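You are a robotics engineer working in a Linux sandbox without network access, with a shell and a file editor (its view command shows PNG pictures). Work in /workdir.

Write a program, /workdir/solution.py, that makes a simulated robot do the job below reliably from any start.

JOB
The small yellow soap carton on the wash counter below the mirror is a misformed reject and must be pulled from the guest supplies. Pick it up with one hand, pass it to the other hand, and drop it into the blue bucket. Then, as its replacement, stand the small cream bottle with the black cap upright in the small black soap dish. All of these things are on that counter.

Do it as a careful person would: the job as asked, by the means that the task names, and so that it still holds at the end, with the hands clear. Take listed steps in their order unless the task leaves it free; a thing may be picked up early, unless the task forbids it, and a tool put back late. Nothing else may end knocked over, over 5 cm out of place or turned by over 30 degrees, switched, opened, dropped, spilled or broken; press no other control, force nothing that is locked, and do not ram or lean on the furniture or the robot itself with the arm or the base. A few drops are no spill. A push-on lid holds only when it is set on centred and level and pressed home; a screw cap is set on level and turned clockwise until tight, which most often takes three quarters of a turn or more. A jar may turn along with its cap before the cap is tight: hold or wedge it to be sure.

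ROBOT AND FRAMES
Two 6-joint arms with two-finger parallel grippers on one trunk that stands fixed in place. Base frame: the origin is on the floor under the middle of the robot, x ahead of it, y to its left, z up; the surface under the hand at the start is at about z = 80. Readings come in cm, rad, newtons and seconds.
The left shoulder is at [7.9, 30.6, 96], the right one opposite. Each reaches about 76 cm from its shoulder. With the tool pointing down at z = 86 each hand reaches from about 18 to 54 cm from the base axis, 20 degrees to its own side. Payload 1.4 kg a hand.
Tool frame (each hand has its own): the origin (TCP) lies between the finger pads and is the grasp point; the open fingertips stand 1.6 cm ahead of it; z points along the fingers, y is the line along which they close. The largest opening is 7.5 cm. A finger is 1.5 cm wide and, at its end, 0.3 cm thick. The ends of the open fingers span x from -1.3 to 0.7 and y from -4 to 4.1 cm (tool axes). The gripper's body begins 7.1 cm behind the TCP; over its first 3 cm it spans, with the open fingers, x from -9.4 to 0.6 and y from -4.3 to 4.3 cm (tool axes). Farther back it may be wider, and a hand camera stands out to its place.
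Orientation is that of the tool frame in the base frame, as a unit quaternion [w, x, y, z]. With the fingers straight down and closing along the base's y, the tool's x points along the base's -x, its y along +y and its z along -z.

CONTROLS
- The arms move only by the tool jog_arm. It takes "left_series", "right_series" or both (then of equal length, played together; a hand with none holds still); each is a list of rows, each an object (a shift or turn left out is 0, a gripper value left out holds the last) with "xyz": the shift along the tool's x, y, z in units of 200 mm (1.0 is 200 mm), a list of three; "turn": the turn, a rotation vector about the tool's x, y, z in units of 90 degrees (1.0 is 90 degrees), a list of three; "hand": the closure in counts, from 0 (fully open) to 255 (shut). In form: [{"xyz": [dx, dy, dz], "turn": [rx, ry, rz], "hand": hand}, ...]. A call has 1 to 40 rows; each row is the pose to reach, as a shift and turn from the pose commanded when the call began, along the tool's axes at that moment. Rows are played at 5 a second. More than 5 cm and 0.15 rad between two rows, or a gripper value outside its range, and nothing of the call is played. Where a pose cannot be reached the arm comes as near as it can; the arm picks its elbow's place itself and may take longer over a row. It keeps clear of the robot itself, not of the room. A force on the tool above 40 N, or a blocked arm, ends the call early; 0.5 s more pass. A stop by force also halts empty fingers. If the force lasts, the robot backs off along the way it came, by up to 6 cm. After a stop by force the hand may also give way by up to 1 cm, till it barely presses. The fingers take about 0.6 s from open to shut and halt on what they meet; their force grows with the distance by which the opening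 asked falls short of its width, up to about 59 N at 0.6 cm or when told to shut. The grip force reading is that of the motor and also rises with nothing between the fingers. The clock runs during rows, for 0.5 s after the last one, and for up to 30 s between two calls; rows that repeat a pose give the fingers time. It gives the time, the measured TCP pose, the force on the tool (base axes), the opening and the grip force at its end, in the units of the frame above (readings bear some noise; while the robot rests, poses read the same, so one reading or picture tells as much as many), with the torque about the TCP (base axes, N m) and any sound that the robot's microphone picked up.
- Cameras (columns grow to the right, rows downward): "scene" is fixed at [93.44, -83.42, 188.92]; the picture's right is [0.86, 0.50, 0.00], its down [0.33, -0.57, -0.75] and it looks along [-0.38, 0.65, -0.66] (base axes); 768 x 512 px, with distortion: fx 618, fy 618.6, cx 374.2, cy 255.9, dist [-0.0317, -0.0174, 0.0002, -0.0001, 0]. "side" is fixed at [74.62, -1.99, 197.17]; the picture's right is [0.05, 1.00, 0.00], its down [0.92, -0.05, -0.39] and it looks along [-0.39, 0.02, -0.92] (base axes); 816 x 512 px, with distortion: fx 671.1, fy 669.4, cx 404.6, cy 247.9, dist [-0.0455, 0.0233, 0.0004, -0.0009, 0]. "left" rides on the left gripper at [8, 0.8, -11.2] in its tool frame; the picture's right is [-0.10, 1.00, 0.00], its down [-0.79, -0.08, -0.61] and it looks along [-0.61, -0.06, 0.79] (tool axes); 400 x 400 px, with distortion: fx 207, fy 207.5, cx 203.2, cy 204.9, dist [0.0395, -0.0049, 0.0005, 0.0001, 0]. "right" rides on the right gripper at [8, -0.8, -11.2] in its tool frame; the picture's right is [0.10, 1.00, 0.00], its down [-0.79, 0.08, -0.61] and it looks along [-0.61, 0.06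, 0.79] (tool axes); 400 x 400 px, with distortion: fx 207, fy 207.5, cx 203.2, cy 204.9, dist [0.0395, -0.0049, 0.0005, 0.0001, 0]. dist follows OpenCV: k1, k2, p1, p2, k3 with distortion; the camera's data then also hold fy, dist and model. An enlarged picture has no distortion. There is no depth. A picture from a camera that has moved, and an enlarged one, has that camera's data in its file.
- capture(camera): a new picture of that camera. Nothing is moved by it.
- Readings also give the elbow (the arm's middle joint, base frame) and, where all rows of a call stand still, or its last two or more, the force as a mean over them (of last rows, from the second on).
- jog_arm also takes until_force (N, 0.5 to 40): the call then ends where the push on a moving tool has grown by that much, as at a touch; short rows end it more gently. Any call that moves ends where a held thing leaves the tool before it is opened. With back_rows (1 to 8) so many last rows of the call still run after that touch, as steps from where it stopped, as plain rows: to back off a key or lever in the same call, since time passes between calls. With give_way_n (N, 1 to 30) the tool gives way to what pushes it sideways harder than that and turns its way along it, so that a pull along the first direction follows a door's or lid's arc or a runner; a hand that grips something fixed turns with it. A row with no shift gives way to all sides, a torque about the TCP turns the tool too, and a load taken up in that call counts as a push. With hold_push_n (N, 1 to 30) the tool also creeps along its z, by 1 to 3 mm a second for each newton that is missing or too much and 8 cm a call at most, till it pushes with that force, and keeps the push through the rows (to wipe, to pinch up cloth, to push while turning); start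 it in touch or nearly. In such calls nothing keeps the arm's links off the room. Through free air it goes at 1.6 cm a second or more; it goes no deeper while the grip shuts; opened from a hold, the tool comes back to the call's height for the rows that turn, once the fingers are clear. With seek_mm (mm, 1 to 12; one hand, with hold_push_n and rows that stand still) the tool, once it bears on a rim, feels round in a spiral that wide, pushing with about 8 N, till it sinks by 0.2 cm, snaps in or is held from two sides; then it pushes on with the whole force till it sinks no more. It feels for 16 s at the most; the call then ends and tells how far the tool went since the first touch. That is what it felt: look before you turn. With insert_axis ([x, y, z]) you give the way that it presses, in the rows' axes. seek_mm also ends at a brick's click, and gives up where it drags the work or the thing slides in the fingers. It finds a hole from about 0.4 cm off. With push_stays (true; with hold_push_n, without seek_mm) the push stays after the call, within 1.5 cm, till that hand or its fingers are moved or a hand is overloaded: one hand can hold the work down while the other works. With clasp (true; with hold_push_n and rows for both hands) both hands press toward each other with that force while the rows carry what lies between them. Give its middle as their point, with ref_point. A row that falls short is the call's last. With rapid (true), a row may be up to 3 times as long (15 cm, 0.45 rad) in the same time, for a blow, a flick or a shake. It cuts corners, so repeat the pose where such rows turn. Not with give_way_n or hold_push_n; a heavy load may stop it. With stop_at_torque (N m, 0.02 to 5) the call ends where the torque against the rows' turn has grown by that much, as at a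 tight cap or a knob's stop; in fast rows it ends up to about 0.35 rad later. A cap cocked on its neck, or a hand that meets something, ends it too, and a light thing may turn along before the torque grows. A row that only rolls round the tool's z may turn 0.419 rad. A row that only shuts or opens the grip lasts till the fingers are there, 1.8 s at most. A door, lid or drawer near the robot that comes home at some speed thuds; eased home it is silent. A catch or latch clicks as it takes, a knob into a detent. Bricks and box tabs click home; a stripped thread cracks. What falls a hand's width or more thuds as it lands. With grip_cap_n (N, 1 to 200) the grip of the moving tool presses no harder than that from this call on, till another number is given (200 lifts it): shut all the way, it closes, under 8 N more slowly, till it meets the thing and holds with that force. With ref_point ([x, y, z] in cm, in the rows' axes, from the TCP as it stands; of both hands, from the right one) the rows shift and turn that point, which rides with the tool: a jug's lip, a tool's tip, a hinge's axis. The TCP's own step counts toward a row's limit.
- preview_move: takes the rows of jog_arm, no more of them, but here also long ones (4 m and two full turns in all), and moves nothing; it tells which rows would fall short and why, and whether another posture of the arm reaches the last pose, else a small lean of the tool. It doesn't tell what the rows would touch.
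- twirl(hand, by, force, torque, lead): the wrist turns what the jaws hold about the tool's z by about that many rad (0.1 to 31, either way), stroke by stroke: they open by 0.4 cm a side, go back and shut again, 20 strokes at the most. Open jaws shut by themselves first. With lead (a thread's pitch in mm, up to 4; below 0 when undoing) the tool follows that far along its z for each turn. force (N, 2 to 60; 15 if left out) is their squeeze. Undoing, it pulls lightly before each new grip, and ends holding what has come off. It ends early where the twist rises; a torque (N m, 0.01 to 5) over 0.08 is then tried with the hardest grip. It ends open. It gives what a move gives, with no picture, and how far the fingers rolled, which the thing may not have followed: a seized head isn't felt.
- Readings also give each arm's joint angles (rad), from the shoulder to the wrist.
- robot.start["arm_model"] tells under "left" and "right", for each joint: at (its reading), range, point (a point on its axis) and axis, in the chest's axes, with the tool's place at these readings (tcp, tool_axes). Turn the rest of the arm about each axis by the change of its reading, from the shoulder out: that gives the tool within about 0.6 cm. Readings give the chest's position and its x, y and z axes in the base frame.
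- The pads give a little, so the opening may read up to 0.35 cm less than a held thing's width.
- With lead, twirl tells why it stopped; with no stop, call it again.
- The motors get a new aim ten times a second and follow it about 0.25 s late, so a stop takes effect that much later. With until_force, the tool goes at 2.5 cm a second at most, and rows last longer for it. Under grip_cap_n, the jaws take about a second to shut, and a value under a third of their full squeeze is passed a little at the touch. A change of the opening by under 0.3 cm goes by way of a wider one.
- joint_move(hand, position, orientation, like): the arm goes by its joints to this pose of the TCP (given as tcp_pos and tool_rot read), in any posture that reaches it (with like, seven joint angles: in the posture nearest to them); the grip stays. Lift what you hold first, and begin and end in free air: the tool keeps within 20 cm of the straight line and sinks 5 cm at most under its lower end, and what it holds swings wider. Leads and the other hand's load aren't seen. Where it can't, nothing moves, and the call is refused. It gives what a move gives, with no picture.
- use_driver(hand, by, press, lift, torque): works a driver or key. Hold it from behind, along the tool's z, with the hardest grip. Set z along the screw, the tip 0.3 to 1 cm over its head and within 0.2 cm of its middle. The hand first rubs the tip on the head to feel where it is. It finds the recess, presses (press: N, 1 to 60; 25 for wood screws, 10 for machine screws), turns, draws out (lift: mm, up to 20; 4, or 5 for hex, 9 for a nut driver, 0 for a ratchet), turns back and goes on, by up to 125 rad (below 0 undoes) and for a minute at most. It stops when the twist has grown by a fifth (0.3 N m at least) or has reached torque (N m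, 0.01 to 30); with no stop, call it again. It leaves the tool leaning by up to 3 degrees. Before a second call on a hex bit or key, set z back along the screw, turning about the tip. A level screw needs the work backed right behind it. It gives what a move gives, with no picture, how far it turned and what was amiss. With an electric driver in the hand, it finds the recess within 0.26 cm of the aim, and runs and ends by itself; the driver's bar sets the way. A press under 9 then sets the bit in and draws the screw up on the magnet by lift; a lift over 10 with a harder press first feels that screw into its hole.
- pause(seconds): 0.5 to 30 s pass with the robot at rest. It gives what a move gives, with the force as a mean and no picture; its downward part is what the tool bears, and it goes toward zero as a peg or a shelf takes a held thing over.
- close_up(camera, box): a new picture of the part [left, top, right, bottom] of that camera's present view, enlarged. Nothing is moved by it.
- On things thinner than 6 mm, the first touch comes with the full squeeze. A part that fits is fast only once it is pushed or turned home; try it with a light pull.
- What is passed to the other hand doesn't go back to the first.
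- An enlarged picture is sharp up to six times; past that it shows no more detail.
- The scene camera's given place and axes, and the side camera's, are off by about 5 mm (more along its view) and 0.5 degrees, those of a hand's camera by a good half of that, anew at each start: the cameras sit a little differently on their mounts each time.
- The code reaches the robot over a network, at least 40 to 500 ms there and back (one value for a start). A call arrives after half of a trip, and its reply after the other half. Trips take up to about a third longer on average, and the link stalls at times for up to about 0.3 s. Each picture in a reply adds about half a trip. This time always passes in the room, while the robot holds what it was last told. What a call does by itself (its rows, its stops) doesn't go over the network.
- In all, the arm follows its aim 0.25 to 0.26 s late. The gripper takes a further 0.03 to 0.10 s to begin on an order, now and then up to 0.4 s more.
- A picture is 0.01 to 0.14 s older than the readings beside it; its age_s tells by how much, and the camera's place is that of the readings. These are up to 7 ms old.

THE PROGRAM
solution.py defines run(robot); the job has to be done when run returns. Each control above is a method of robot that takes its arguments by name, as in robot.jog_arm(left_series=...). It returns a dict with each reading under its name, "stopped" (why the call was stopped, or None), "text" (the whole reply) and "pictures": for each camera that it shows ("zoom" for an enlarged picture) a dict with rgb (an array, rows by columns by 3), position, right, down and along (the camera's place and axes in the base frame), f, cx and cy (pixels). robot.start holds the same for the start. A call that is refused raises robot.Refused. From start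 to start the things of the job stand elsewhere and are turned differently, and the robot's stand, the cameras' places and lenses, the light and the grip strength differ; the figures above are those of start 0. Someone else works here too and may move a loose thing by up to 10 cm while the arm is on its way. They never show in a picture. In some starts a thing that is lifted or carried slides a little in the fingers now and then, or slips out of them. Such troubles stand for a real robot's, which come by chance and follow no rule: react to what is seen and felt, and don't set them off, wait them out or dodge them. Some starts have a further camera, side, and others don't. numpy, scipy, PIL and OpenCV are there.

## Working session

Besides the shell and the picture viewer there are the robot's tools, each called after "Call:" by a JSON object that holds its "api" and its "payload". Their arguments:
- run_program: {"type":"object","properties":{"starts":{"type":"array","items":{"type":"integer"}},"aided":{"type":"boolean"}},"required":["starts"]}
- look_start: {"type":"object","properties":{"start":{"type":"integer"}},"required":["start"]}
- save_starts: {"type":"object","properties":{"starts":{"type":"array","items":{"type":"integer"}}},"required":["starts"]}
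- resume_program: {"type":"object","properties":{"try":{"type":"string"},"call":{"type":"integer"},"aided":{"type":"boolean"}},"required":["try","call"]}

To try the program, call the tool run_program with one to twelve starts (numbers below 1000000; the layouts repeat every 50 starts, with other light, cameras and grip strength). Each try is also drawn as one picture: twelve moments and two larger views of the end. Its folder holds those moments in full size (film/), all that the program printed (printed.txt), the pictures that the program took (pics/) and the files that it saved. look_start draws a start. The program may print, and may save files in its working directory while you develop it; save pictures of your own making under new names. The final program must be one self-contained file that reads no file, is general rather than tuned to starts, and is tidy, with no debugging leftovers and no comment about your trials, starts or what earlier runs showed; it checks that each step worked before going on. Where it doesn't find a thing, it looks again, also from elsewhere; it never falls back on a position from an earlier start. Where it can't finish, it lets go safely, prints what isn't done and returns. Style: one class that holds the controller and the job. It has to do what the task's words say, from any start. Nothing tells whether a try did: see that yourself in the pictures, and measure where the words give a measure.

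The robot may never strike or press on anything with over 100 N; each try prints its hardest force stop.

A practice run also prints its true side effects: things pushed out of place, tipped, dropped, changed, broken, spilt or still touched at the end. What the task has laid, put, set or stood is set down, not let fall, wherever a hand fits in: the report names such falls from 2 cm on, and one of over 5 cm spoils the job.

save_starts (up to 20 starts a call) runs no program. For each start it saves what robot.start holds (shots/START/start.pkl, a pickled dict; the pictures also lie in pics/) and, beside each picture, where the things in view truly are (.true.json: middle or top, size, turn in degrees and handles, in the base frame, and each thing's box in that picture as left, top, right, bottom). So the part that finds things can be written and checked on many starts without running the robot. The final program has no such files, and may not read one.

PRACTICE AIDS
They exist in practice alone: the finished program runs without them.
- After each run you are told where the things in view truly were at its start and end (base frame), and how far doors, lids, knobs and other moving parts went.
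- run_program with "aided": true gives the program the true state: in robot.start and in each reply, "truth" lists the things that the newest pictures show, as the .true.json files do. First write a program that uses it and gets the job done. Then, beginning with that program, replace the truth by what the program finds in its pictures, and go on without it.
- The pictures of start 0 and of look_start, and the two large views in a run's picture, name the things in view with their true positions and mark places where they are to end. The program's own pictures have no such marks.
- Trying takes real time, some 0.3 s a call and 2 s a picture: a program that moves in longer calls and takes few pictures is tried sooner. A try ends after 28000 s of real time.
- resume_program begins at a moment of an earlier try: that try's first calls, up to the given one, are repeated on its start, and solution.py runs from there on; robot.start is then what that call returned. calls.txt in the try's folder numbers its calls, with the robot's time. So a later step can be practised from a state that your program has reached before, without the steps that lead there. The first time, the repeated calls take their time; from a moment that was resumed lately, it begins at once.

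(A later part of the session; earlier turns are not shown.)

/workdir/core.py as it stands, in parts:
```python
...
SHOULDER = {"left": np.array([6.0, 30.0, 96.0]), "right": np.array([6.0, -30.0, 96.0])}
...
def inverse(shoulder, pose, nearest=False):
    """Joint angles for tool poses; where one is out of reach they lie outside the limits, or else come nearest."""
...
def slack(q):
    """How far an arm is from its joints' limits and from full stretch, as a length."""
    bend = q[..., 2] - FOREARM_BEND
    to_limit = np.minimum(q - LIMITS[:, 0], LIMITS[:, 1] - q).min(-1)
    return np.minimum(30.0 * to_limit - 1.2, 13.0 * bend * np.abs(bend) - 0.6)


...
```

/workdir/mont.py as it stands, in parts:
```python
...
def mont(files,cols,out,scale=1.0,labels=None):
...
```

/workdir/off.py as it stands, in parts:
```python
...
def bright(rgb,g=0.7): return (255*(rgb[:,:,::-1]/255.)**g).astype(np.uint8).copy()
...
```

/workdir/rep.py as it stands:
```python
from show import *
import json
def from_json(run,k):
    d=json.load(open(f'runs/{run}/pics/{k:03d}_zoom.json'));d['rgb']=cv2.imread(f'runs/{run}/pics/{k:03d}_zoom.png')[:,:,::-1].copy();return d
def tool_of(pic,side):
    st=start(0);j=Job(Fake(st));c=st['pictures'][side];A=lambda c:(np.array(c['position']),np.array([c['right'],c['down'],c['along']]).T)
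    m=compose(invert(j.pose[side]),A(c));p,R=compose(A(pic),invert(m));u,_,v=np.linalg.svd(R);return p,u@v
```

View /workdir/runs/041_start220/film.png

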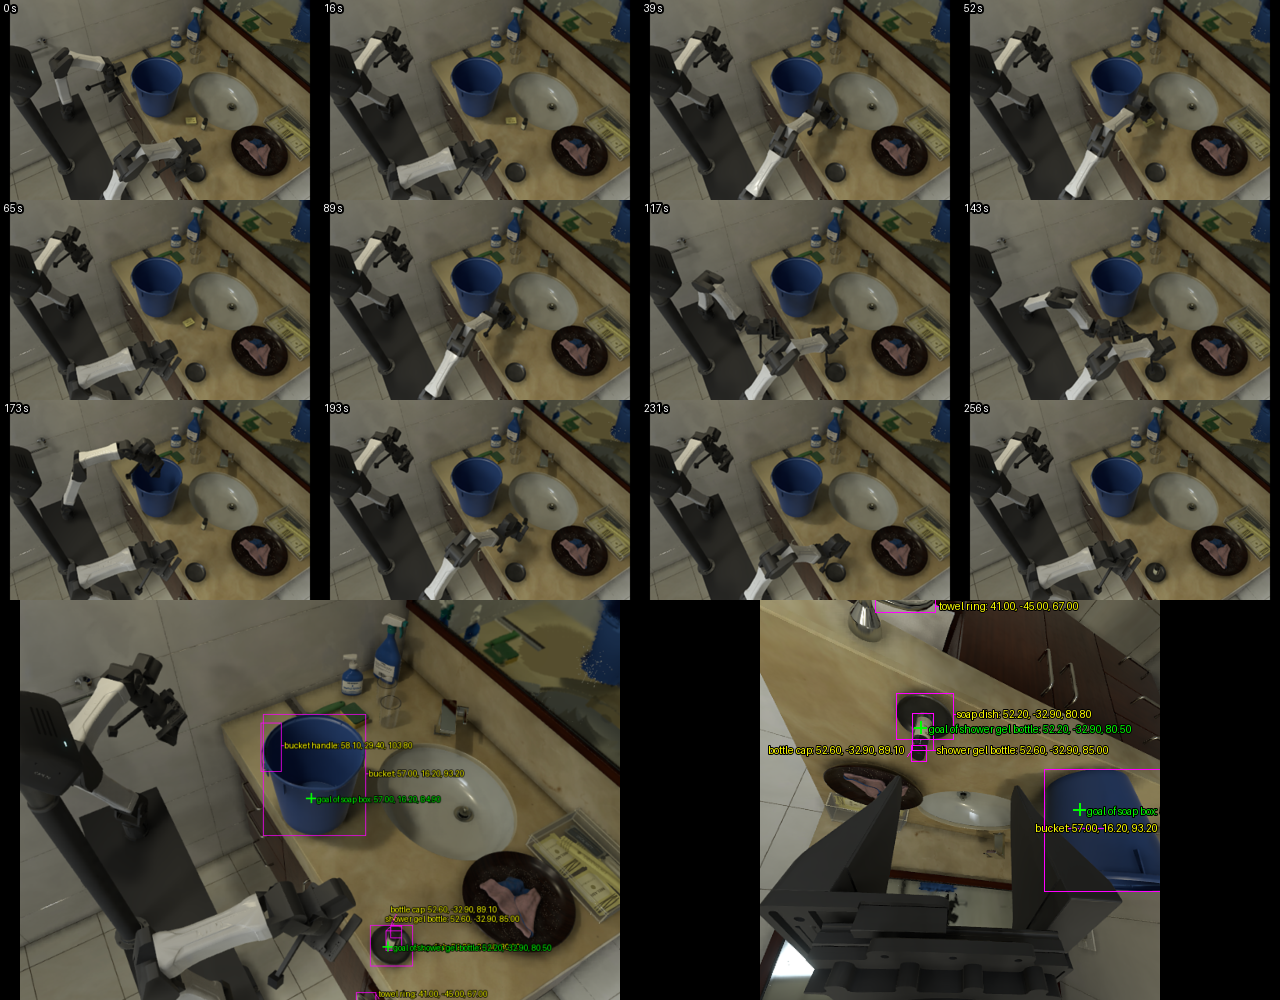

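```bash
cd /workdir; cp core_v9.py final_v9.py; ls runs/041_start220/film; cat t_hand.py; cat t_y4.py | head -30
```

```text
00_0s.png
01_16s.png
02_39s.png
03_52s.png
04_65s.png
05_89s.png
06_117s.png
07_143s.png
08_173s.png
09_193s.png
10_231s.png
11_256s.png
"""all hand-camera pictures of a final-build run"""
from rep import *
import glob
run=sys.argv[1];a,b=int(sys.argv[2]),int(sys.argv[3]);size=int(sys.argv[4]) if len(sys.argv)>4 else 200
ims=[];lab=[]
for f in sorted(glob.glob(f'runs/{run}/pics/*_zoom.png')):
    k=int(f.split('/')[-1][:3]);d=from_json(run,k)
    if d['rgb'].shape[:2]==(400,400) and a<=k<=b:
        p=tool_of(d,'right')[0];ims.append(cv2.resize(bright(d['rgb']),(size,size)));lab.append(f'#{k} {p.round(0)}')
mont(ims,1600//size,'v/m1.png',1,lab)
"""replay whole hand-over picture sequences with offered() + track, several seeds (raw readings, astray left = right)"""
from show import *
import os
from multiprocessing import Pool
def one(run):
    L=load('runs/'+run);P=L['pics']
    I=[i for i,p in enumerate(P) if p['cam']=='left' and 'right' in p['held'] and 'left' not in p['held'] and any(f['index']==i and f['name']=='carton' for f in L['fits'])]
    seqs=[]
    for i in I:
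        if seqs and i==seqs[-1][-1]+1 and P[i]['t']-P[i-1]['t']<16: seqs[-1].append(i)
        else: seqs.append([i])
    out=[]
    for seq in seqs[-1:]:
        for seed in range(2):
            sc=[];ps=[]
            for k,i in enumerate(seq):
                j,p=job_at(L,i);j.rng=np.random.default_rng(seed*100+k)
                j.align('left',j.astray['right']-j.astray['left'])
                if k==0:
                    try: seen=j.offered('left',p['pic'])
                    except RuntimeError: sc.append(0);break
                    s=j.track('left',p['pic'],'carton',seen)[0];off=seen[0]-j.carried('right')[0]
                else: s,seen=j.track('left',p['pic'],'carton',seen)
                sc.append(s);ps.append(seen[0])
            R=j.pose['left'][1]
            out.append(f'{sc[0]:.2f}/{min(sc):.2f}/{sc[-1]:.2f} d{((ps[-1]-ps[0])@R)[2]:+.1f} {off.round(1)}' if ps else 'none')
    return run,out
if __name__=='__main__':
    runs=sorted(r for r in os.listdir('runs') if any(r.startswith(a) for a in sys.argv[1].split(',')) and os.path.exists(f'runs/{r}/log.pkl'))
    with Pool(2) as pool:
```

Call:
{"api": "run_program", "payload": {"starts": [144,145,146,147,148,149,163,165,167,168,169,171]}}

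```text
start 144: the program ran to its end; ended at 215 s after 93 calls; force stops 0; side effects: none; picture: runs/042_start144/film.png
truly, at the start (base frame, cm): soap box middle [46.9, -0.3, 80.8], turned 52.0 degrees; bucket middle [53.3, 20.5, 93.2], turned -92.0 degrees; shower gel bottle middle [62.5, -12.2, 84.5], turned -83.0 degrees; soap dish top [56.9, -32.2, 80.5], turned -78.0 degrees; soap dish middle [56.9, -32.2, 80.8], turned -78.0 degrees; bucket handle middle [40.0, 21.0, 103.8], turned to 93.0 degrees (shut 93.0, open -93.0); towel ring middle [36.0, -45.0, 67.0], turned to 0.0 degrees (shut 0.0, open 100.0); bottle cap middle [62.5, -12.2, 88.6], turned -83.0 degrees; squeegee middle [75.3, 51.8, 81.2], turned 90.0 degrees; top drawer middle [63.2, 45.2, 58.0], slid to 0.0 (shut 0.0, open 38.0)
truly, at the end (base frame, cm): soap box middle [50.0, 15.1, 81.2], turned -57.0 degrees; bucket middle [53.3, 20.5, 93.2], turned -92.0 degrees; shower gel bottle middle [56.7, -32.5, 85.0], turned -83.0 degrees; soap dish top [56.9, -32.2, 80.5], turned -78.0 degrees; bucket handle middle [40.0, 21.0, 103.8], turned to 93.0 degrees (shut 93.0, open -93.0); bottle cap middle [56.7, -32.5, 89.1], turned -83.0 degrees; soap dish middle [56.9, -32.2, 80.8], turned -78.0 degrees; towel ring middle [36.0, -45.0, 67.0], turned to 0.0 degrees (shut 0.0, open 100.0)
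truly, parts that move: bucket handle turns from 93 (shut) to -93 (open) degrees: 93 at the start, 93 to 93 on the way, 93 at the end; towel ring turns from 0 (shut) to 100 (open) degrees: 0 at the start, 0 to 0 on the way, 0 at the end; top drawer slides from 0 (shut) to 380 (open) mm: 0 at the start, 0 to 0 on the way, 0 at the end; basin stopper slides from 0 (shut) to 13 (open) mm: 13 at the start, 13 to 13 on the way, 13 at the end

start 145: the program ran to its end; ended at 266 s after 132 calls; force stops 0; side effects: none; picture: runs/042_start145/film.png
truly, at the start (base frame, cm): soap box middle [55.4, -6.1, 80.8], turned 94.0 degrees; bucket middle [52.1, 26.0, 93.2], turned -179.0 degrees; shower gel bottle middle [59.5, 7.4, 84.5], turned -164.0 degrees; soap dish top [51.8, -19.6, 80.5], turned 57.0 degrees; soap dish middle [51.8, -19.6, 80.8], turned 57.0 degrees; towel ring middle [36.0, -40.0, 67.0], turned to 0.0 degrees (shut 0.0, open 100.0); bucket handle middle [51.8, 39.3, 103.8], turned to 93.0 degrees (shut 93.0, open -93.0); bottle cap middle [59.5, 7.4, 88.6], turned -164.0 degrees; cleaning cloth middle [83.6, -34.5, 81.8], its own corners [[82.1, -26.4, 80.7], [83.5, -38.7, 81.4], [83.6, -33.8, 83.1], [83.0, -29.6, 80.9]], 35% lying open
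truly, at the end (base frame, cm): soap box middle [51.2, 32.4, 81.2], turned 107.0 degrees; bucket middle [52.1, 26.0, 93.2], turned -179.0 degrees; shower gel bottle middle [51.8, -20.7, 85.0], turned -161.0 degrees; soap dish top [51.8, -19.6, 80.5], turned 57.0 degrees; bucket handle middle [51.8, 39.3, 103.8], turned to 93.0 degrees (shut 93.0, open -93.0); bottle cap middle [51.8, -20.7, 89.1], turned -161.0 degrees; soap dish middle [51.8, -19.6, 80.8], turned 57.0 degrees; towel ring middle [36.0, -40.0, 67.0], turned to 0.0 degrees (shut 0.0, open 100.0)
truly, parts that move: towel ring turns from 0 (shut) to 100 (open) degrees: 0 at the start, 0 to 0 on the way, 0 at the end; bucket handle turns from 93 (shut) to -93 (open) degrees: 93 at the start, 93 to 93 on the way, 93 at the end; right cupboard door turns from 0 (shut) to 100 (open) degrees: 0 at the start, 0 to 0 on the way, 0 at the end; basin stopper slides from 0 (shut) to 13 (open) mm: 13 at the start, 13 to 13 on the way, 13 at the end
Setback: the right hand does not see the carton where it was
Setback: the left hand shut to 2.4 cm on the carton

start 146: the program ran to its end; ended at 187 s after 96 calls; force stops 0; side effects: none; picture: runs/042_start146/film.png
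truly, at the start (base frame, cm): soap box middle [40.1, -10.3, 80.8], turned 105.0 degrees; bucket middle [50.8, 18.3, 93.2], turned 48.0 degrees; shower gel bottle middle [52.4, -11.5, 84.5], turned -88.0 degrees; soap dish top [42.9, -29.8, 80.5], turned 68.0 degrees; soap dish middle [42.9, -29.8, 80.8], turned 68.0 degrees; bottle cap middle [52.4, -11.5, 88.6], turned -88.0 degrees; towel ring middle [31.0, -45.0, 67.0], turned to 0.0 degrees (shut 0.0, open 100.0); squeegee middle [70.3, 51.8, 81.2], turned 90.0 degrees; top drawer middle [58.2, 45.2, 58.0], slid to 0.0 (shut 0.0, open 38.0); cleaning cloth middle [78.6, -39.5, 81.8], its own corners [[77.1, -31.4, 80.7], [78.5, -43.7, 81.4], [78.6, -38.8, 83.1], [78.0, -34.6, 80.9]], 35% lying open; round tray middle [79.2, -39.5, 81.5], turned -90.0 degrees; bucket handle middle [60.7, 9.5, 103.8], turned to 93.0 degrees (shut 93.0, open -93.0); sponge middle [79.0, 44.0, 81.6]
truly, at the end (base frame, cm): soap box middle [48.2, 19.5, 83.4], turned -178.0 degrees; bucket middle [50.8, 18.3, 93.2], turned 48.0 degrees; shower gel bottle middle [43.2, -29.9, 85.0], turned -88.0 degrees; soap dish top [42.9, -29.8, 80.5], turned 68.0 degrees; bottle cap middle [43.2, -29.9, 89.1], turned -88.0 degrees; soap dish middle [42.9, -29.8, 80.8], turned 68.0 degrees; towel ring middle [31.0, -45.0, 67.0], turned to 0.0 degrees (shut 0.0, open 100.0)
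truly, parts that move: towel ring turns from 0 (shut) to 100 (open) degrees: 0 at the start, 0 to 0 on the way, 0 at the end; top drawer slides from 0 (shut) to 380 (open) mm: 0 at the start, 0 to 0 on the way, 0 at the end; bucket handle turns from 93 (shut) to -93 (open) degrees: 93 at the start, 93 to 93 on the way, 93 at the end; right cupboard door turns from 0 (shut) to 100 (open) degrees: 0 at the start, 0 to 0 on the way, 0 at the end

start 147: the program ran to its end; ended at 208 s after 100 calls; force stops 0; side effects: none; picture: runs/042_start147/film.png
truly, at the start (base frame, cm): soap box middle [48.1, -3.7, 80.8], turned 146.0 degrees; bucket middle [59.2, 22.2, 93.2], turned 91.0 degrees; shower gel bottle middle [61.6, -8.0, 84.5], turned -101.0 degrees; soap dish top [56.5, -20.0, 80.5], turned 178.0 degrees; soap dish middle [56.5, -20.0, 80.8], turned 178.0 degrees; towel ring middle [36.0, -40.0, 67.0], turned to 0.0 degrees (shut 0.0, open 100.0); bottle cap middle [61.6, -8.0, 88.6], turned -101.0 degrees; cleaning cloth middle [83.6, -34.5, 81.8], its own corners [[82.1, -26.4, 80.7], [83.5, -38.7, 81.4], [83.6, -33.8, 83.1], [83.0, -29.6, 80.9]], 35% lying open
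truly, at the end (base frame, cm): soap box middle [53.0, 20.9, 81.2], turned -2.0 degrees; bucket middle [59.2, 22.2, 93.2], turned 91.0 degrees; shower gel bottle middle [56.7, -19.7, 85.0], turned -101.0 degrees; soap dish top [56.5, -20.0, 80.5], turned 178.0 degrees; bottle cap middle [56.7, -19.7, 89.1], turned -101.0 degrees; soap dish middle [56.5, -20.0, 80.8], turned 178.0 degrees; towel ring middle [36.0, -40.0, 67.0], turned to 0.0 degrees (shut 0.0, open 100.0)
truly, parts that move: towel ring turns from 0 (shut) to 100 (open) degrees: 0 at the start, 0 to 0 on the way, 0 at the end; bucket handle turns from 93 (shut) to -93 (open) degrees: 93 at the start, 93 to 93 on the way, 93 at the end; right cupboard door turns from 0 (shut) to 100 (open) degrees: 0 at the start, 0 to 0 on the way, 0 at the end; basin stopper slides from 0 (shut) to 13 (open) mm: 13 at the start, 13 to 13 on the way, 13 at the end

start 148: the program ran to its end; ended at 174 s after 92 calls; force stops 0; side effects: none; picture: runs/042_start148/film.png
truly, at the start (base frame, cm): soap box middle [51.7, -18.2, 80.8], turned -109.0 degrees; bucket middle [57.9, 15.3, 93.2], turned 9.0 degrees; shower gel bottle middle [65.5, -19.2, 84.5], turned 125.0 degrees; soap dish top [55.6, -30.9, 80.5], turned -147.0 degrees; soap dish middle [55.6, -30.9, 80.8], turned -147.0 degrees; bottle cap middle [65.5, -19.2, 88.6], turned 125.0 degrees; towel ring middle [36.0, -50.0, 67.0], turned to 0.0 degrees (shut 0.0, open 100.0); bucket handle middle [60.0, 2.2, 103.8], turned to 93.0 degrees (shut 93.0, open -93.0)
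truly, at the end (base frame, cm): soap box middle [64.4, 15.2, 81.2], turned -168.0 degrees; bucket middle [57.9, 15.3, 93.2], turned 9.0 degrees; shower gel bottle middle [55.8, -30.9, 85.0], turned 125.0 degrees; soap dish top [55.6, -30.9, 80.5], turned -147.0 degrees; bottle cap middle [55.8, -30.9, 89.1], turned 125.0 degrees; soap dish middle [55.6, -30.9, 80.8], turned -147.0 degrees; towel ring middle [36.0, -50.0, 67.0], turned to 0.0 degrees (shut 0.0, open 100.0); bucket handle middle [60.0, 2.2, 103.8], turned to 93.0 degrees (shut 93.0, open -93.0)
truly, parts that move: towel ring turns from 0 (shut) to 100 (open) degrees: 0 at the start, 0 to 0 on the way, 0 at the end; bucket handle turns from 93 (shut) to -93 (open) degrees: 93 at the start, 93 to 93 on the way, 93 at the end; right cupboard door turns from 0 (shut) to 100 (open) degrees: 0 at the start, 0 to 0 on the way, 0 at the end; basin stopper slides from 0 (shut) to 13 (open) mm: 13 at the start, 13 to 13 on the way, 13 at the end

start 149: the program ran to its end; ended at 189 s after 101 calls; force stops 0; side effects: none; picture: runs/042_start149/film.png
truly, at the start (base frame, cm): soap box middle [38.8, -1.5, 80.8], turned 53.0 degrees; bucket middle [47.9, 24.4, 93.2], turned -6.0 degrees; shower gel bottle middle [47.4, 0.5, 84.5], turned 87.0 degrees; soap dish top [50.0, -14.8, 80.5], turned 161.0 degrees; soap dish middle [50.0, -14.8, 80.8], turned 161.0 degrees; towel ring middle [31.0, -40.0, 67.0], turned to 0.0 degrees (shut 0.0, open 100.0); bottle cap middle [47.4, 0.5, 88.6], turned 87.0 degrees; cleaning cloth middle [78.6, -34.5, 81.8], its own corners [[77.1, -26.4, 80.7], [78.5, -38.7, 81.4], [78.6, -33.8, 83.1], [78.0, -29.6, 80.9]], 35% lying open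; round tray middle [79.2, -34.5, 81.5], turned -90.0 degrees; bucket handle middle [46.6, 11.2, 103.8], turned to 93.0 degrees (shut 93.0, open -93.0)
truly, at the end (base frame, cm): soap box middle [50.4, 23.5, 82.5], turned -13.0 degrees; bucket middle [47.9, 24.4, 93.2], turned -6.0 degrees; shower gel bottle middle [49.8, -14.6, 85.0], turned 87.0 degrees; soap dish top [50.0, -14.8, 80.5], turned 161.0 degrees; bottle cap middle [49.8, -14.6, 89.1], turned 87.0 degrees; soap dish middle [50.0, -14.8, 80.8], turned 161.0 degrees; bucket handle middle [46.6, 11.2, 103.8], turned to 93.0 degrees (shut 93.0, open -93.0); towel ring middle [31.0, -40.0, 67.0], turned to 0.0 degrees (shut 0.0, open 100.0)
truly, parts that move: towel ring turns from 0 (shut) to 100 (open) degrees: 0 at the start, 0 to 0 on the way, 0 at the end; bucket handle turns from 93 (shut) to -93 (open) degrees: 93 at the start, 93 to 93 on the way, 93 at the end; right cupboard door turns from 0 (shut) to 100 (open) degrees: 0 at the start, 0 to 0 on the way, 0 at the end

start 163: the program ran to its end; ended at 203 s after 86 calls; force stops 0; side effects: none; picture: runs/042_start163/film.png
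truly, at the start (base frame, cm): soap box middle [43.2, -6.0, 80.8], turned -168.0 degrees; bucket middle [51.0, 17.2, 93.2], turned -166.0 degrees; shower gel bottle middle [51.2, -10.5, 84.5], turned -83.0 degrees; soap dish top [45.4, -29.4, 80.5], turned 45.0 degrees; soap dish middle [45.4, -29.4, 80.8], turned 45.0 degrees; bucket handle middle [47.9, 30.1, 103.8], turned to 93.0 degrees (shut 93.0, open -93.0); bottle cap middle [51.2, -10.5, 88.6], turned -83.0 degrees; towel ring middle [31.0, -45.0, 67.0], turned to 0.0 degrees (shut 0.0, open 100.0); squeegee middle [70.3, 51.8, 81.2], turned 90.0 degrees; top drawer middle [58.2, 45.2, 58.0], slid to 0.0 (shut 0.0, open 38.0); cleaning cloth middle [78.6, -39.5, 81.8], its own corners [[77.1, -31.4, 80.7], [78.5, -43.7, 81.4], [78.6, -38.8, 83.1], [78.0, -34.6, 80.9]], 35% lying open; round tray middle [79.2, -39.5, 81.5], turned -90.0 degrees; sponge middle [79.0, 44.0, 81.6]
truly, at the end (base frame, cm): soap box middle [55.6, 21.3, 81.2], turned 157.0 degrees; bucket middle [51.0, 17.2, 93.2], turned -166.0 degrees; shower gel bottle middle [45.6, -29.2, 85.0], turned -82.0 degrees; soap dish top [45.4, -29.4, 80.5], turned 45.0 degrees; bottle cap middle [45.6, -29.2, 89.1], turned -82.0 degrees; bucket handle middle [47.9, 30.1, 103.8], turned to 93.0 degrees (shut 93.0, open -93.0); soap dish middle [45.4, -29.4, 80.8], turned 45.0 degrees; towel ring middle [31.0, -45.0, 67.0], turned to 0.0 degrees (shut 0.0, open 100.0)
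truly, parts that move: bucket handle turns from 93 (shut) to -93 (open) degrees: 93 at the start, 93 to 93 on the way, 93 at the end; towel ring turns from 0 (shut) to 100 (open) degrees: 0 at the start, 0 to 0 on the way, 0 at the end; top drawer slides from 0 (shut) to 380 (open) mm: 0 at the start, 0 to 0 on the way, 0 at the end; right cupboard door turns from 0 (shut) to 100 (open) degrees: 0 at the start, 0 to 0 on the way, 0 at the end

start 165: the program ran to its end; ended at 202 s after 90 calls; force stops 0; side effects: none; picture: runs/042_start165/film.png
truly, at the start (base frame, cm): soap box middle [46.2, -21.8, 80.8], turned 4.0 degrees; bucket middle [58.4, 12.8, 93.2], turned -89.0 degrees; shower gel bottle middle [66.4, -5.9, 84.5], turned 140.0 degrees; soap dish top [64.3, -19.8, 80.5], turned 34.0 degrees; bucket handle middle [45.1, 12.7, 103.8], turned to 93.0 degrees (shut 93.0, open -93.0); soap dish middle [64.3, -19.8, 80.8], turned 34.0 degrees; towel ring middle [36.0, -50.0, 67.0], turned to 0.0 degrees (shut 0.0, open 100.0); bottle cap middle [66.4, -5.9, 88.6], turned 140.0 degrees
truly, at the end (base frame, cm): soap box middle [53.0, 16.4, 83.4], turned 130.0 degrees; bucket middle [58.4, 12.8, 93.2], turned -89.0 degrees; shower gel bottle middle [64.0, -20.1, 85.0], turned 140.0 degrees; soap dish top [64.3, -19.8, 80.5], turned 34.0 degrees; bucket handle middle [45.1, 12.7, 103.8], turned to 93.0 degrees (shut 93.0, open -93.0); bottle cap middle [64.0, -20.1, 89.1], turned 140.0 degrees; soap dish middle [64.3, -19.8, 80.8], turned 34.0 degrees; towel ring middle [36.0, -50.0, 67.0], turned to 0.0 degrees (shut 0.0, open 100.0)
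truly, parts that move: bucket handle turns from 93 (shut) to -93 (open) degrees: 93 at the start, 93 to 93 on the way, 93 at the end; towel ring turns from 0 (shut) to 100 (open) degrees: 0 at the start, 0 to 0 on the way, 0 at the end; right cupboard door turns from 0 (shut) to 100 (open) degrees: 0 at the start, 0 to 0 on the way, 0 at the end; basin stopper slides from 0 (shut) to 13 (open) mm: 13 at the start, 13 to 13 on the way, 13 at the end

start 167: the program ran to its end; ended at 204 s after 96 calls; force stops 0; side effects: none; picture: runs/042_start167/film.png
truly, at the start (base frame, cm): soap box middle [58.3, 3.5, 80.8], turned 60.0 degrees; bucket middle [57.3, 24.5, 93.2], turned 170.0 degrees; shower gel bottle middle [62.6, -10.0, 84.5], turned 52.0 degrees; soap dish top [50.9, -21.4, 80.5], turned -84.0 degrees; soap dish middle [50.9, -21.4, 80.8], turned -84.0 degrees; towel ring middle [36.0, -40.0, 67.0], turned to 0.0 degrees (shut 0.0, open 100.0); bucket handle middle [59.6, 37.6, 103.8], turned to 93.0 degrees (shut 93.0, open -93.0); bottle cap middle [62.6, -10.0, 88.6], turned 52.0 degrees; squeegee middle [75.3, 56.8, 81.2], turned 90.0 degrees; top drawer middle [63.2, 50.2, 58.0], slid to 0.0 (shut 0.0, open 38.0); cleaning cloth middle [83.6, -34.5, 81.8], its own corners [[82.1, -26.4, 80.7], [83.5, -38.7, 81.4], [83.6, -33.8, 83.1], [83.0, -29.6, 80.9]], 35% lying open
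truly, at the end (base frame, cm): soap box middle [58.9, 18.5, 81.2], turned -14.0 degrees; bucket middle [57.3, 24.5, 93.2], turned 170.0 degrees; shower gel bottle middle [51.3, -21.2, 85.0], turned 52.0 degrees; soap dish top [50.9, -21.4, 80.5], turned -84.0 degrees; bottle cap middle [51.3, -21.2, 89.1], turned 52.0 degrees; soap dish middle [50.9, -21.4, 80.8], turned -84.0 degrees; bucket handle middle [59.6, 37.6, 103.8], turned to 93.0 degrees (shut 93.0, open -93.0); towel ring middle [36.0, -40.0, 67.0], turned to 0.0 degrees (shut 0.0, open 100.0)
truly, parts that move: towel ring turns from 0 (shut) to 100 (open) degrees: 0 at the start, 0 to 0 on the way, 0 at the end; bucket handle turns from 93 (shut) to -93 (open) degrees: 93 at the start, 93 to 93 on the way, 93 at the end; top drawer slides from 0 (shut) to 380 (open) mm: 0 at the start, 0 to 0 on the way, 0 at the end; basin stopper slides from 0 (shut) to 13 (open) mm: 13 at the start, 13 to 13 on the way, 13 at the end

start 168: the program ran to its end; ended at 205 s after 103 calls; force stops 0; side effects: none; picture: runs/042_start168/film.png
truly, at the start (base frame, cm): soap box middle [52.7, -0.4, 80.8], turned 115.0 degrees; bucket middle [58.1, 19.4, 93.2], turned 2.0 degrees; shower gel bottle middle [60.5, -2.5, 84.5], turned 3.0 degrees; soap dish top [58.8, -21.7, 80.5], turned -149.0 degrees; soap dish middle [58.8, -21.7, 80.8], turned -149.0 degrees; towel ring middle [41.0, -45.0, 67.0], turned to 0.0 degrees (shut 0.0, open 100.0); bottle cap middle [60.5, -2.5, 88.6], turned 3.0 degrees; bucket handle middle [58.5, 6.1, 103.8], turned to 93.0 degrees (shut 93.0, open -93.0)
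truly, at the end (base frame, cm): soap box middle [51.9, 22.7, 81.2], turned -121.0 degrees; bucket middle [58.1, 19.4, 93.2], turned 2.0 degrees; shower gel bottle middle [58.7, -21.8, 85.0], turned 4.0 degrees; soap dish top [58.8, -21.7, 80.5], turned -150.0 degrees; bottle cap middle [58.7, -21.8, 89.1], turned 4.0 degrees; soap dish middle [58.8, -21.7, 80.8], turned -150.0 degrees; towel ring middle [41.0, -45.0, 67.0], turned to 0.0 degrees (shut 0.0, open 100.0)
truly, parts that move: towel ring turns from 0 (shut) to 100 (open) degrees: 0 at the start, 0 to 0 on the way, 0 at the end; bucket handle turns from 93 (shut) to -93 (open) degrees: 93 at the start, 93 to 93 on the way, 93 at the end

start 169: the program ran to its end; ended at 185 s after 90 calls; force stops 0; side effects: none; picture: runs/042_start169/film.png
truly, at the start (base frame, cm): soap box middle [63.1, -8.2, 80.8], turned 125.0 degrees; bucket middle [59.8, 28.6, 93.2], turned 0.0 degrees; shower gel bottle middle [63.7, 6.7, 84.5], turned 176.0 degrees; soap dish top [45.6, -21.0, 80.5], turned -8.0 degrees; soap dish middle [45.6, -21.0, 80.8], turned -8.0 degrees; towel ring middle [36.0, -40.0, 67.0], turned to 0.0 degrees (shut 0.0, open 100.0); bucket handle middle [59.7, 15.3, 103.8], turned to 93.0 degrees (shut 93.0, open -93.0); bottle cap middle [63.7, 6.7, 88.6], turned 176.0 degrees; cleaning cloth middle [83.6, -34.5, 81.8], its own corners [[82.1, -26.4, 80.7], [83.5, -38.7, 81.4], [83.6, -33.8, 83.1], [83.0, -29.6, 80.9]], 35% lying open
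truly, at the end (base frame, cm): soap box middle [60.9, 27.7, 82.5], turned 173.0 degrees; bucket middle [59.8, 28.6, 93.2], turned 0.0 degrees; shower gel bottle middle [46.0, -21.0, 85.0], turned 177.0 degrees; soap dish top [45.6, -21.0, 80.5], turned -8.0 degrees; bottle cap middle [46.0, -21.0, 89.1], turned 177.0 degrees; soap dish middle [45.6, -21.0, 80.8], turned -8.0 degrees; towel ring middle [36.0, -40.0, 67.0], turned to 0.0 degrees (shut 0.0, open 100.0); bucket handle middle [59.7, 15.3, 103.8], turned to 93.0 degrees (shut 93.0, open -93.0)
truly, parts that move: towel ring turns from 0 (shut) to 100 (open) degrees: 0 at the start, 0 to 0 on the way, 0 at the end; bucket handle turns from 93 (shut) to -93 (open) degrees: 93 at the start, 93 to 93 on the way, 93 at the end; basin stopper slides from 0 (shut) to 13 (open) mm: 13 at the start, 13 to 13 on the way, 13 at the end

start 171: the program ran to its end; ended at 213 s after 94 calls; force stops 0; side effects: none; picture: runs/042_start171/film.png
truly, at the start (base frame, cm): soap box middle [44.9, -20.6, 80.8], turned 30.0 degrees; bucket middle [48.9, 17.8, 93.2], turned -15.0 degrees; shower gel bottle middle [62.9, -3.5, 84.5], turned 141.0 degrees; soap dish top [49.6, -31.9, 80.5], turned 167.0 degrees; soap dish middle [49.6, -31.9, 80.8], turned 167.0 degrees; towel ring middle [31.0, -45.0, 67.0], turned to 0.0 degrees (shut 0.0, open 100.0); squeegee middle [70.3, 51.8, 81.2], turned 90.0 degrees; bottle cap middle [62.9, -3.5, 88.6], turned 141.0 degrees; top drawer middle [58.2, 45.2, 58.0], slid to 0.0 (shut 0.0, open 38.0); bucket handle middle [45.5, 5.0, 103.8], turned to 93.0 degrees (shut 93.0, open -93.0); cleaning cloth middle [78.6, -39.5, 81.8], its own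 corners [[77.1, -31.4, 80.7], [78.5, -43.7, 81.4], [78.6, -38.8, 83.1], [78.0, -34.6, 80.9]], 35% lying open; round tray middle [79.2, -39.5, 81.5], turned -90.0 degrees; sponge middle [79.0, 44.0, 81.6]
truly, at the end (base frame, cm): soap box middle [42.1, 19.9, 83.4], turned -9.0 degrees; bucket middle [48.9, 17.8, 93.2], turned -15.0 degrees; shower gel bottle middle [49.6, -32.3, 85.0], turned 140.0 degrees; soap dish top [49.6, -31.9, 80.5], turned 167.0 degrees; bottle cap middle [49.6, -32.3, 89.1], turned 140.0 degrees; soap dish middle [49.6, -31.9, 80.8], turned 167.0 degrees; bucket handle middle [45.5, 5.0, 103.8], turned to 93.0 degrees (shut 93.0, open -93.0); towel ring middle [31.0, -45.0, 67.0], turned to 0.0 degrees (shut 0.0, open 100.0)
truly, parts that move: towel ring turns from 0 (shut) to 100 (open) degrees: 0 at the start, 0 to 0 on the way, 0 at the end; top drawer slides from 0 (shut) to 380 (open) mm: 0 at the start, 0 to 0 on the way, 0 at the end; bucket handle turns from 93 (shut) to -93 (open) degrees: 93 at the start, 93 to 93 on the way, 93 at the end; right cupboard door turns from 0 (shut) to 100 (open) degrees: 0 at the start, 0 to 0 on the way, 0 at the end; basin stopper slides from 0 (shut) to 13 (open) mm: 13 at the start, 13 to 13 on the way, 13 at the end
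```

```bash
cd /workdir; cat > t_ver.py <<'EOF'
"""for each final run: the left camera's last view before it shuts at the pass, its view over the bucket, and the end frame"""
from rep import *
import glob
runs=sorted(r.split('/')[1] for r in glob.glob('runs/04[12]_*'))
A=[];la=[];B=[];lb=[]
for run in runs:
    left=[]
    for f in sorted(glob.glob(f'runs/{run}/pics/*_zoom.png')):
        k=int(f.split('/')[-1][:3]);d=from_json(run,k)
        if d['rgb'].shape[:2]!=(400,400): continue
        p,R=tool_of(d,'left');q=inverse(SHOULDER['left'],(p,R));q2=inverse(SHOULDER['right'],tool_of(d,'right'))
        if R[1,2]<-0.2 and slack(q)>0: left.append((k,d))
    k,d=left[-1]
    A.append(cv2.resize(bright(d['rgb']),(200,200)));la.append(f'{run[9:]} #{k}')
    im=cv2.imread(sorted(glob.glob(f'runs/{run}/film/*.png'))[-1]);B.append(cv2.resize(im,(300,200)));lb.append(run[9:])
mont(A,8,'v/m1.png',1,la);mont(B,5,'v/m2.png',1,lb)
EOF
python t_ver.py
```

```text
(no output)
```

View /workdir/v/m1.png

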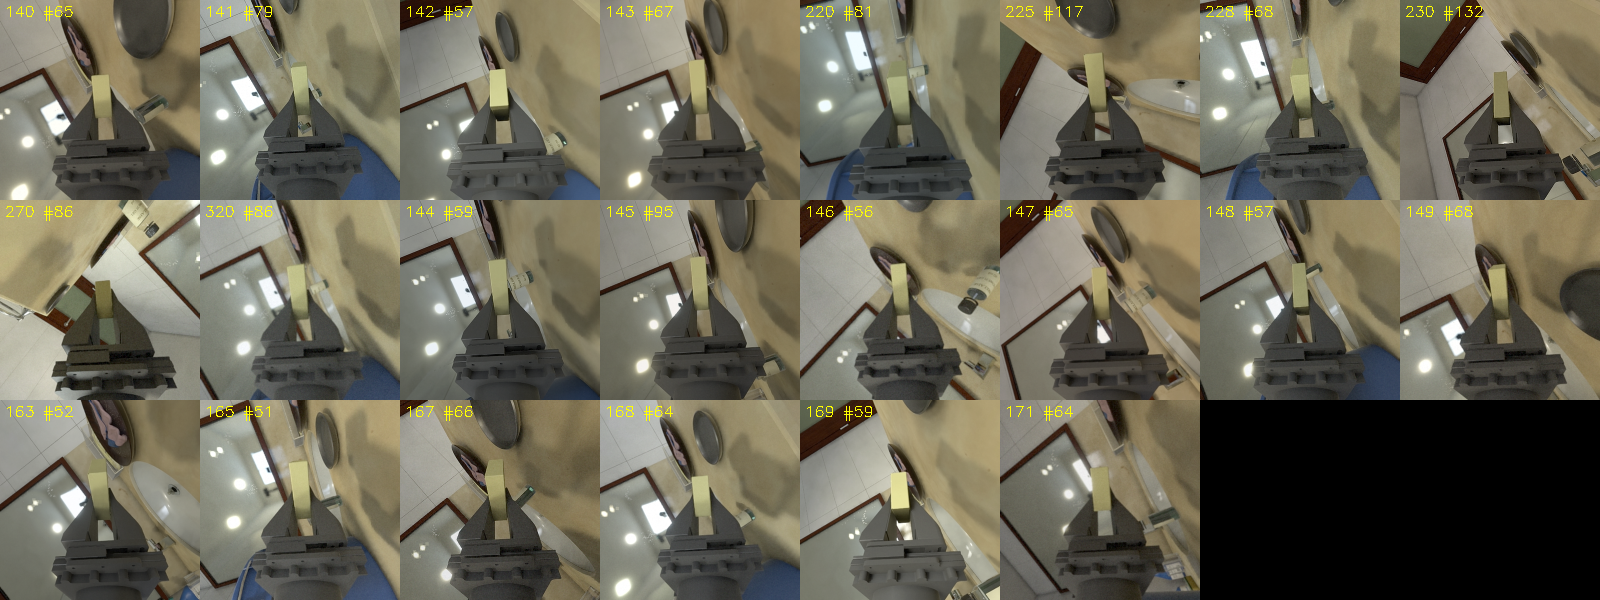

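View /workdir/v/m2.png

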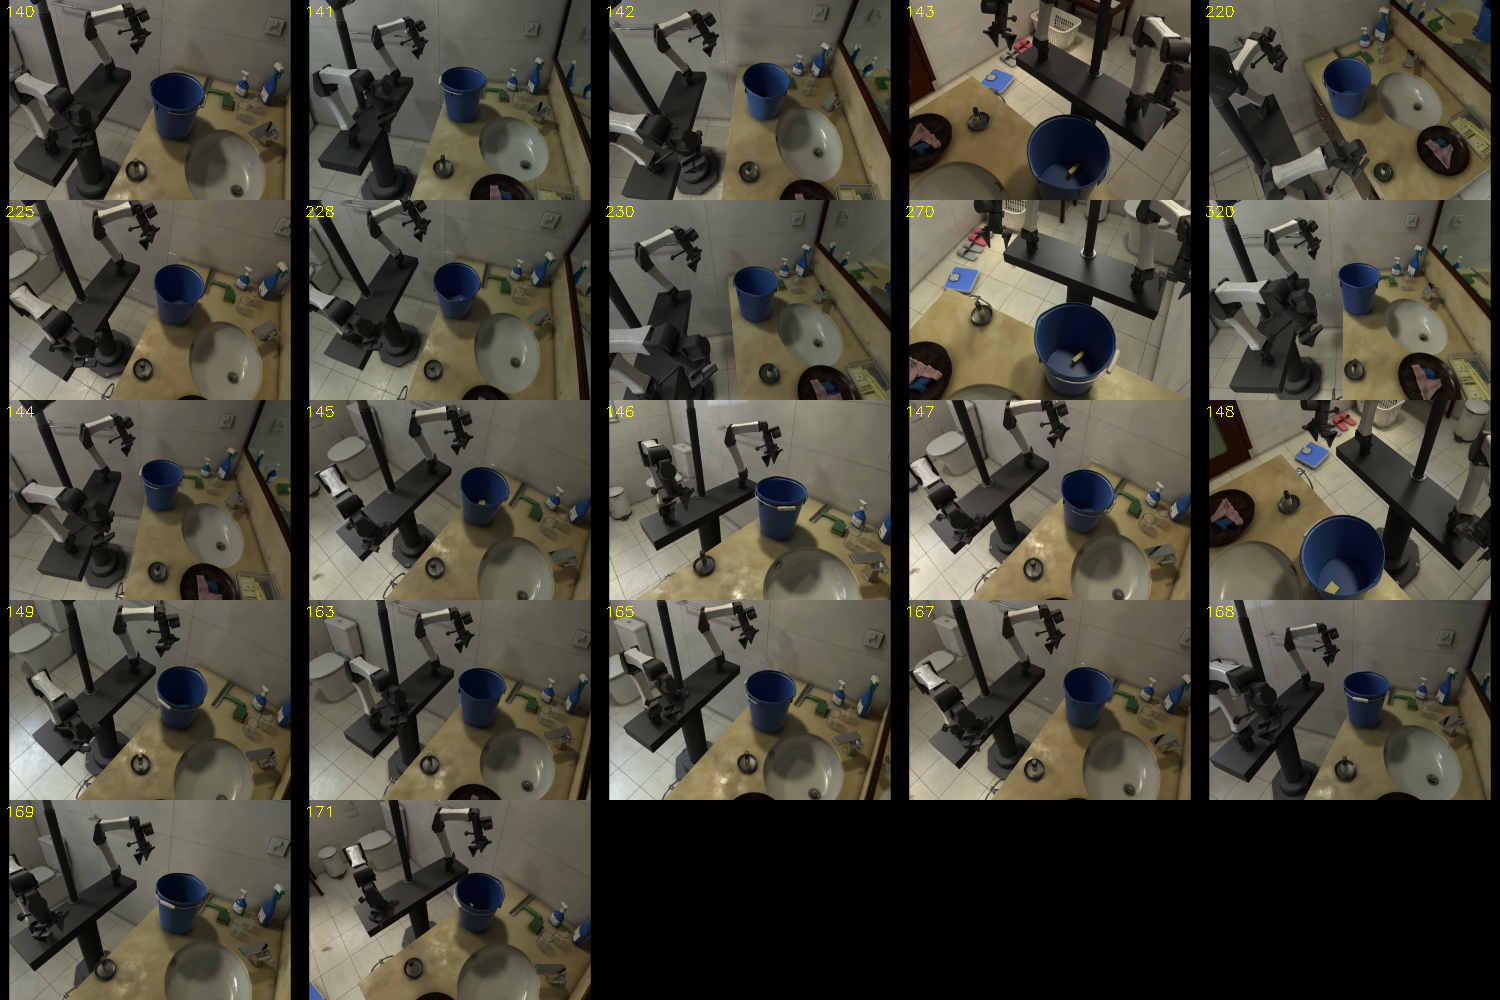

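View /workdir/runs/042_start145/film.png

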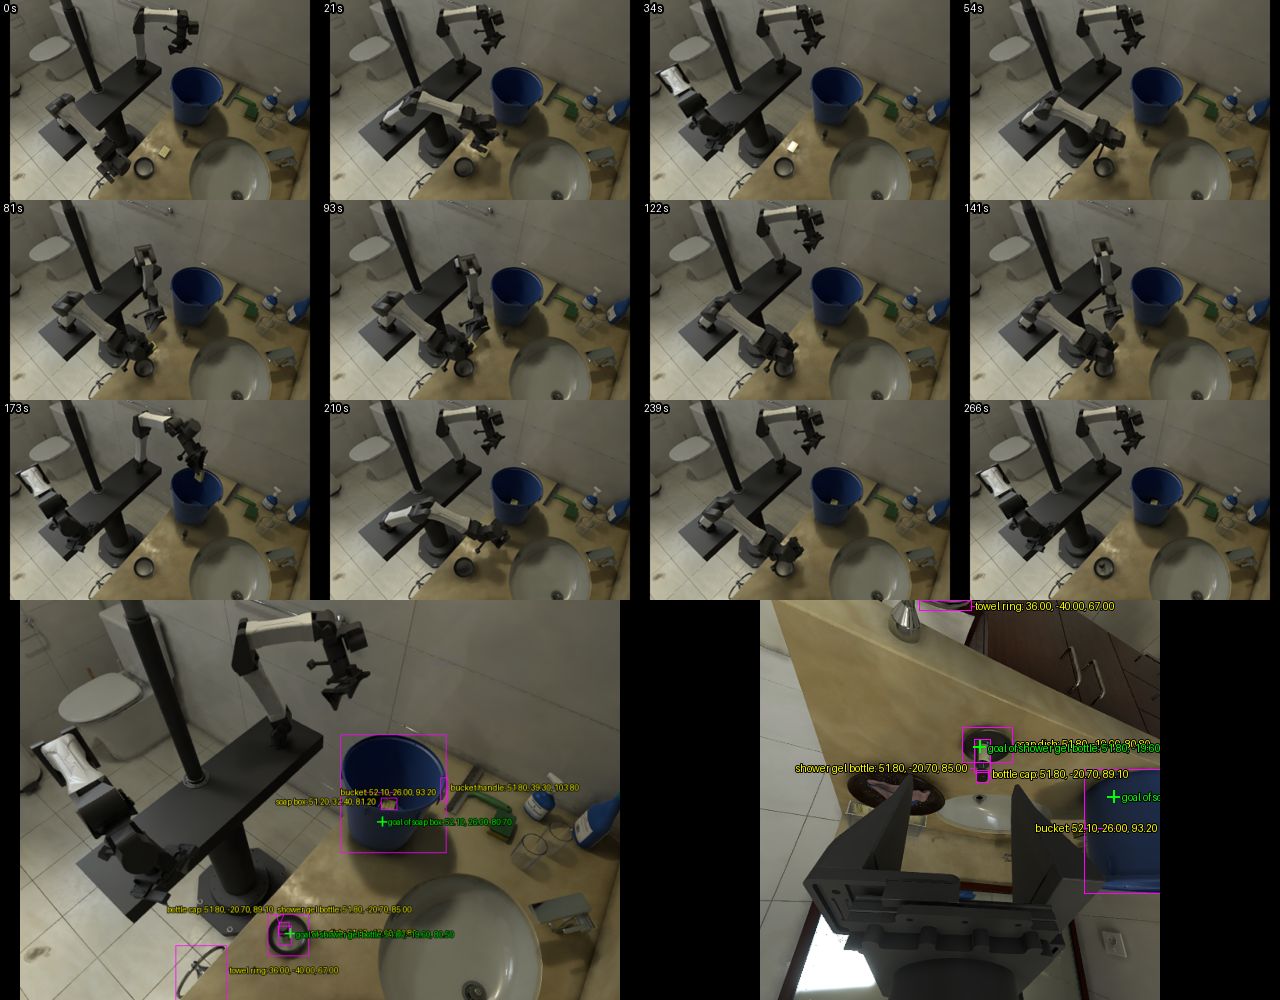

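```bash
cd /workdir && cmp solution.py final_v9.py && cmp solution.py runs/042_start171/solution.py && echo "solution.py is the tested file"; grep -nE "^import|^from|^class |open\(['\"]|pickle|truth|print\(" solution.py; python -m pyflakes solution.py 2>/dev/null; awk 'length>120' solution.py | wc -l
```

```text
solution.py is the tested file
5:import cv2
6:import numpy as np
7:from scipy.spatial.transform import Rotation
424:class Job:
1228:        self.open("left", TAKING_GAP)
1239:        self.open("right")
1254:        self.open("left")
1354:                print("While clearing up:", trouble)
1359:                print("Not done:", what)
1368:                print("Setback:", trouble)
1371:                print("Giving up:", trouble)
0
```

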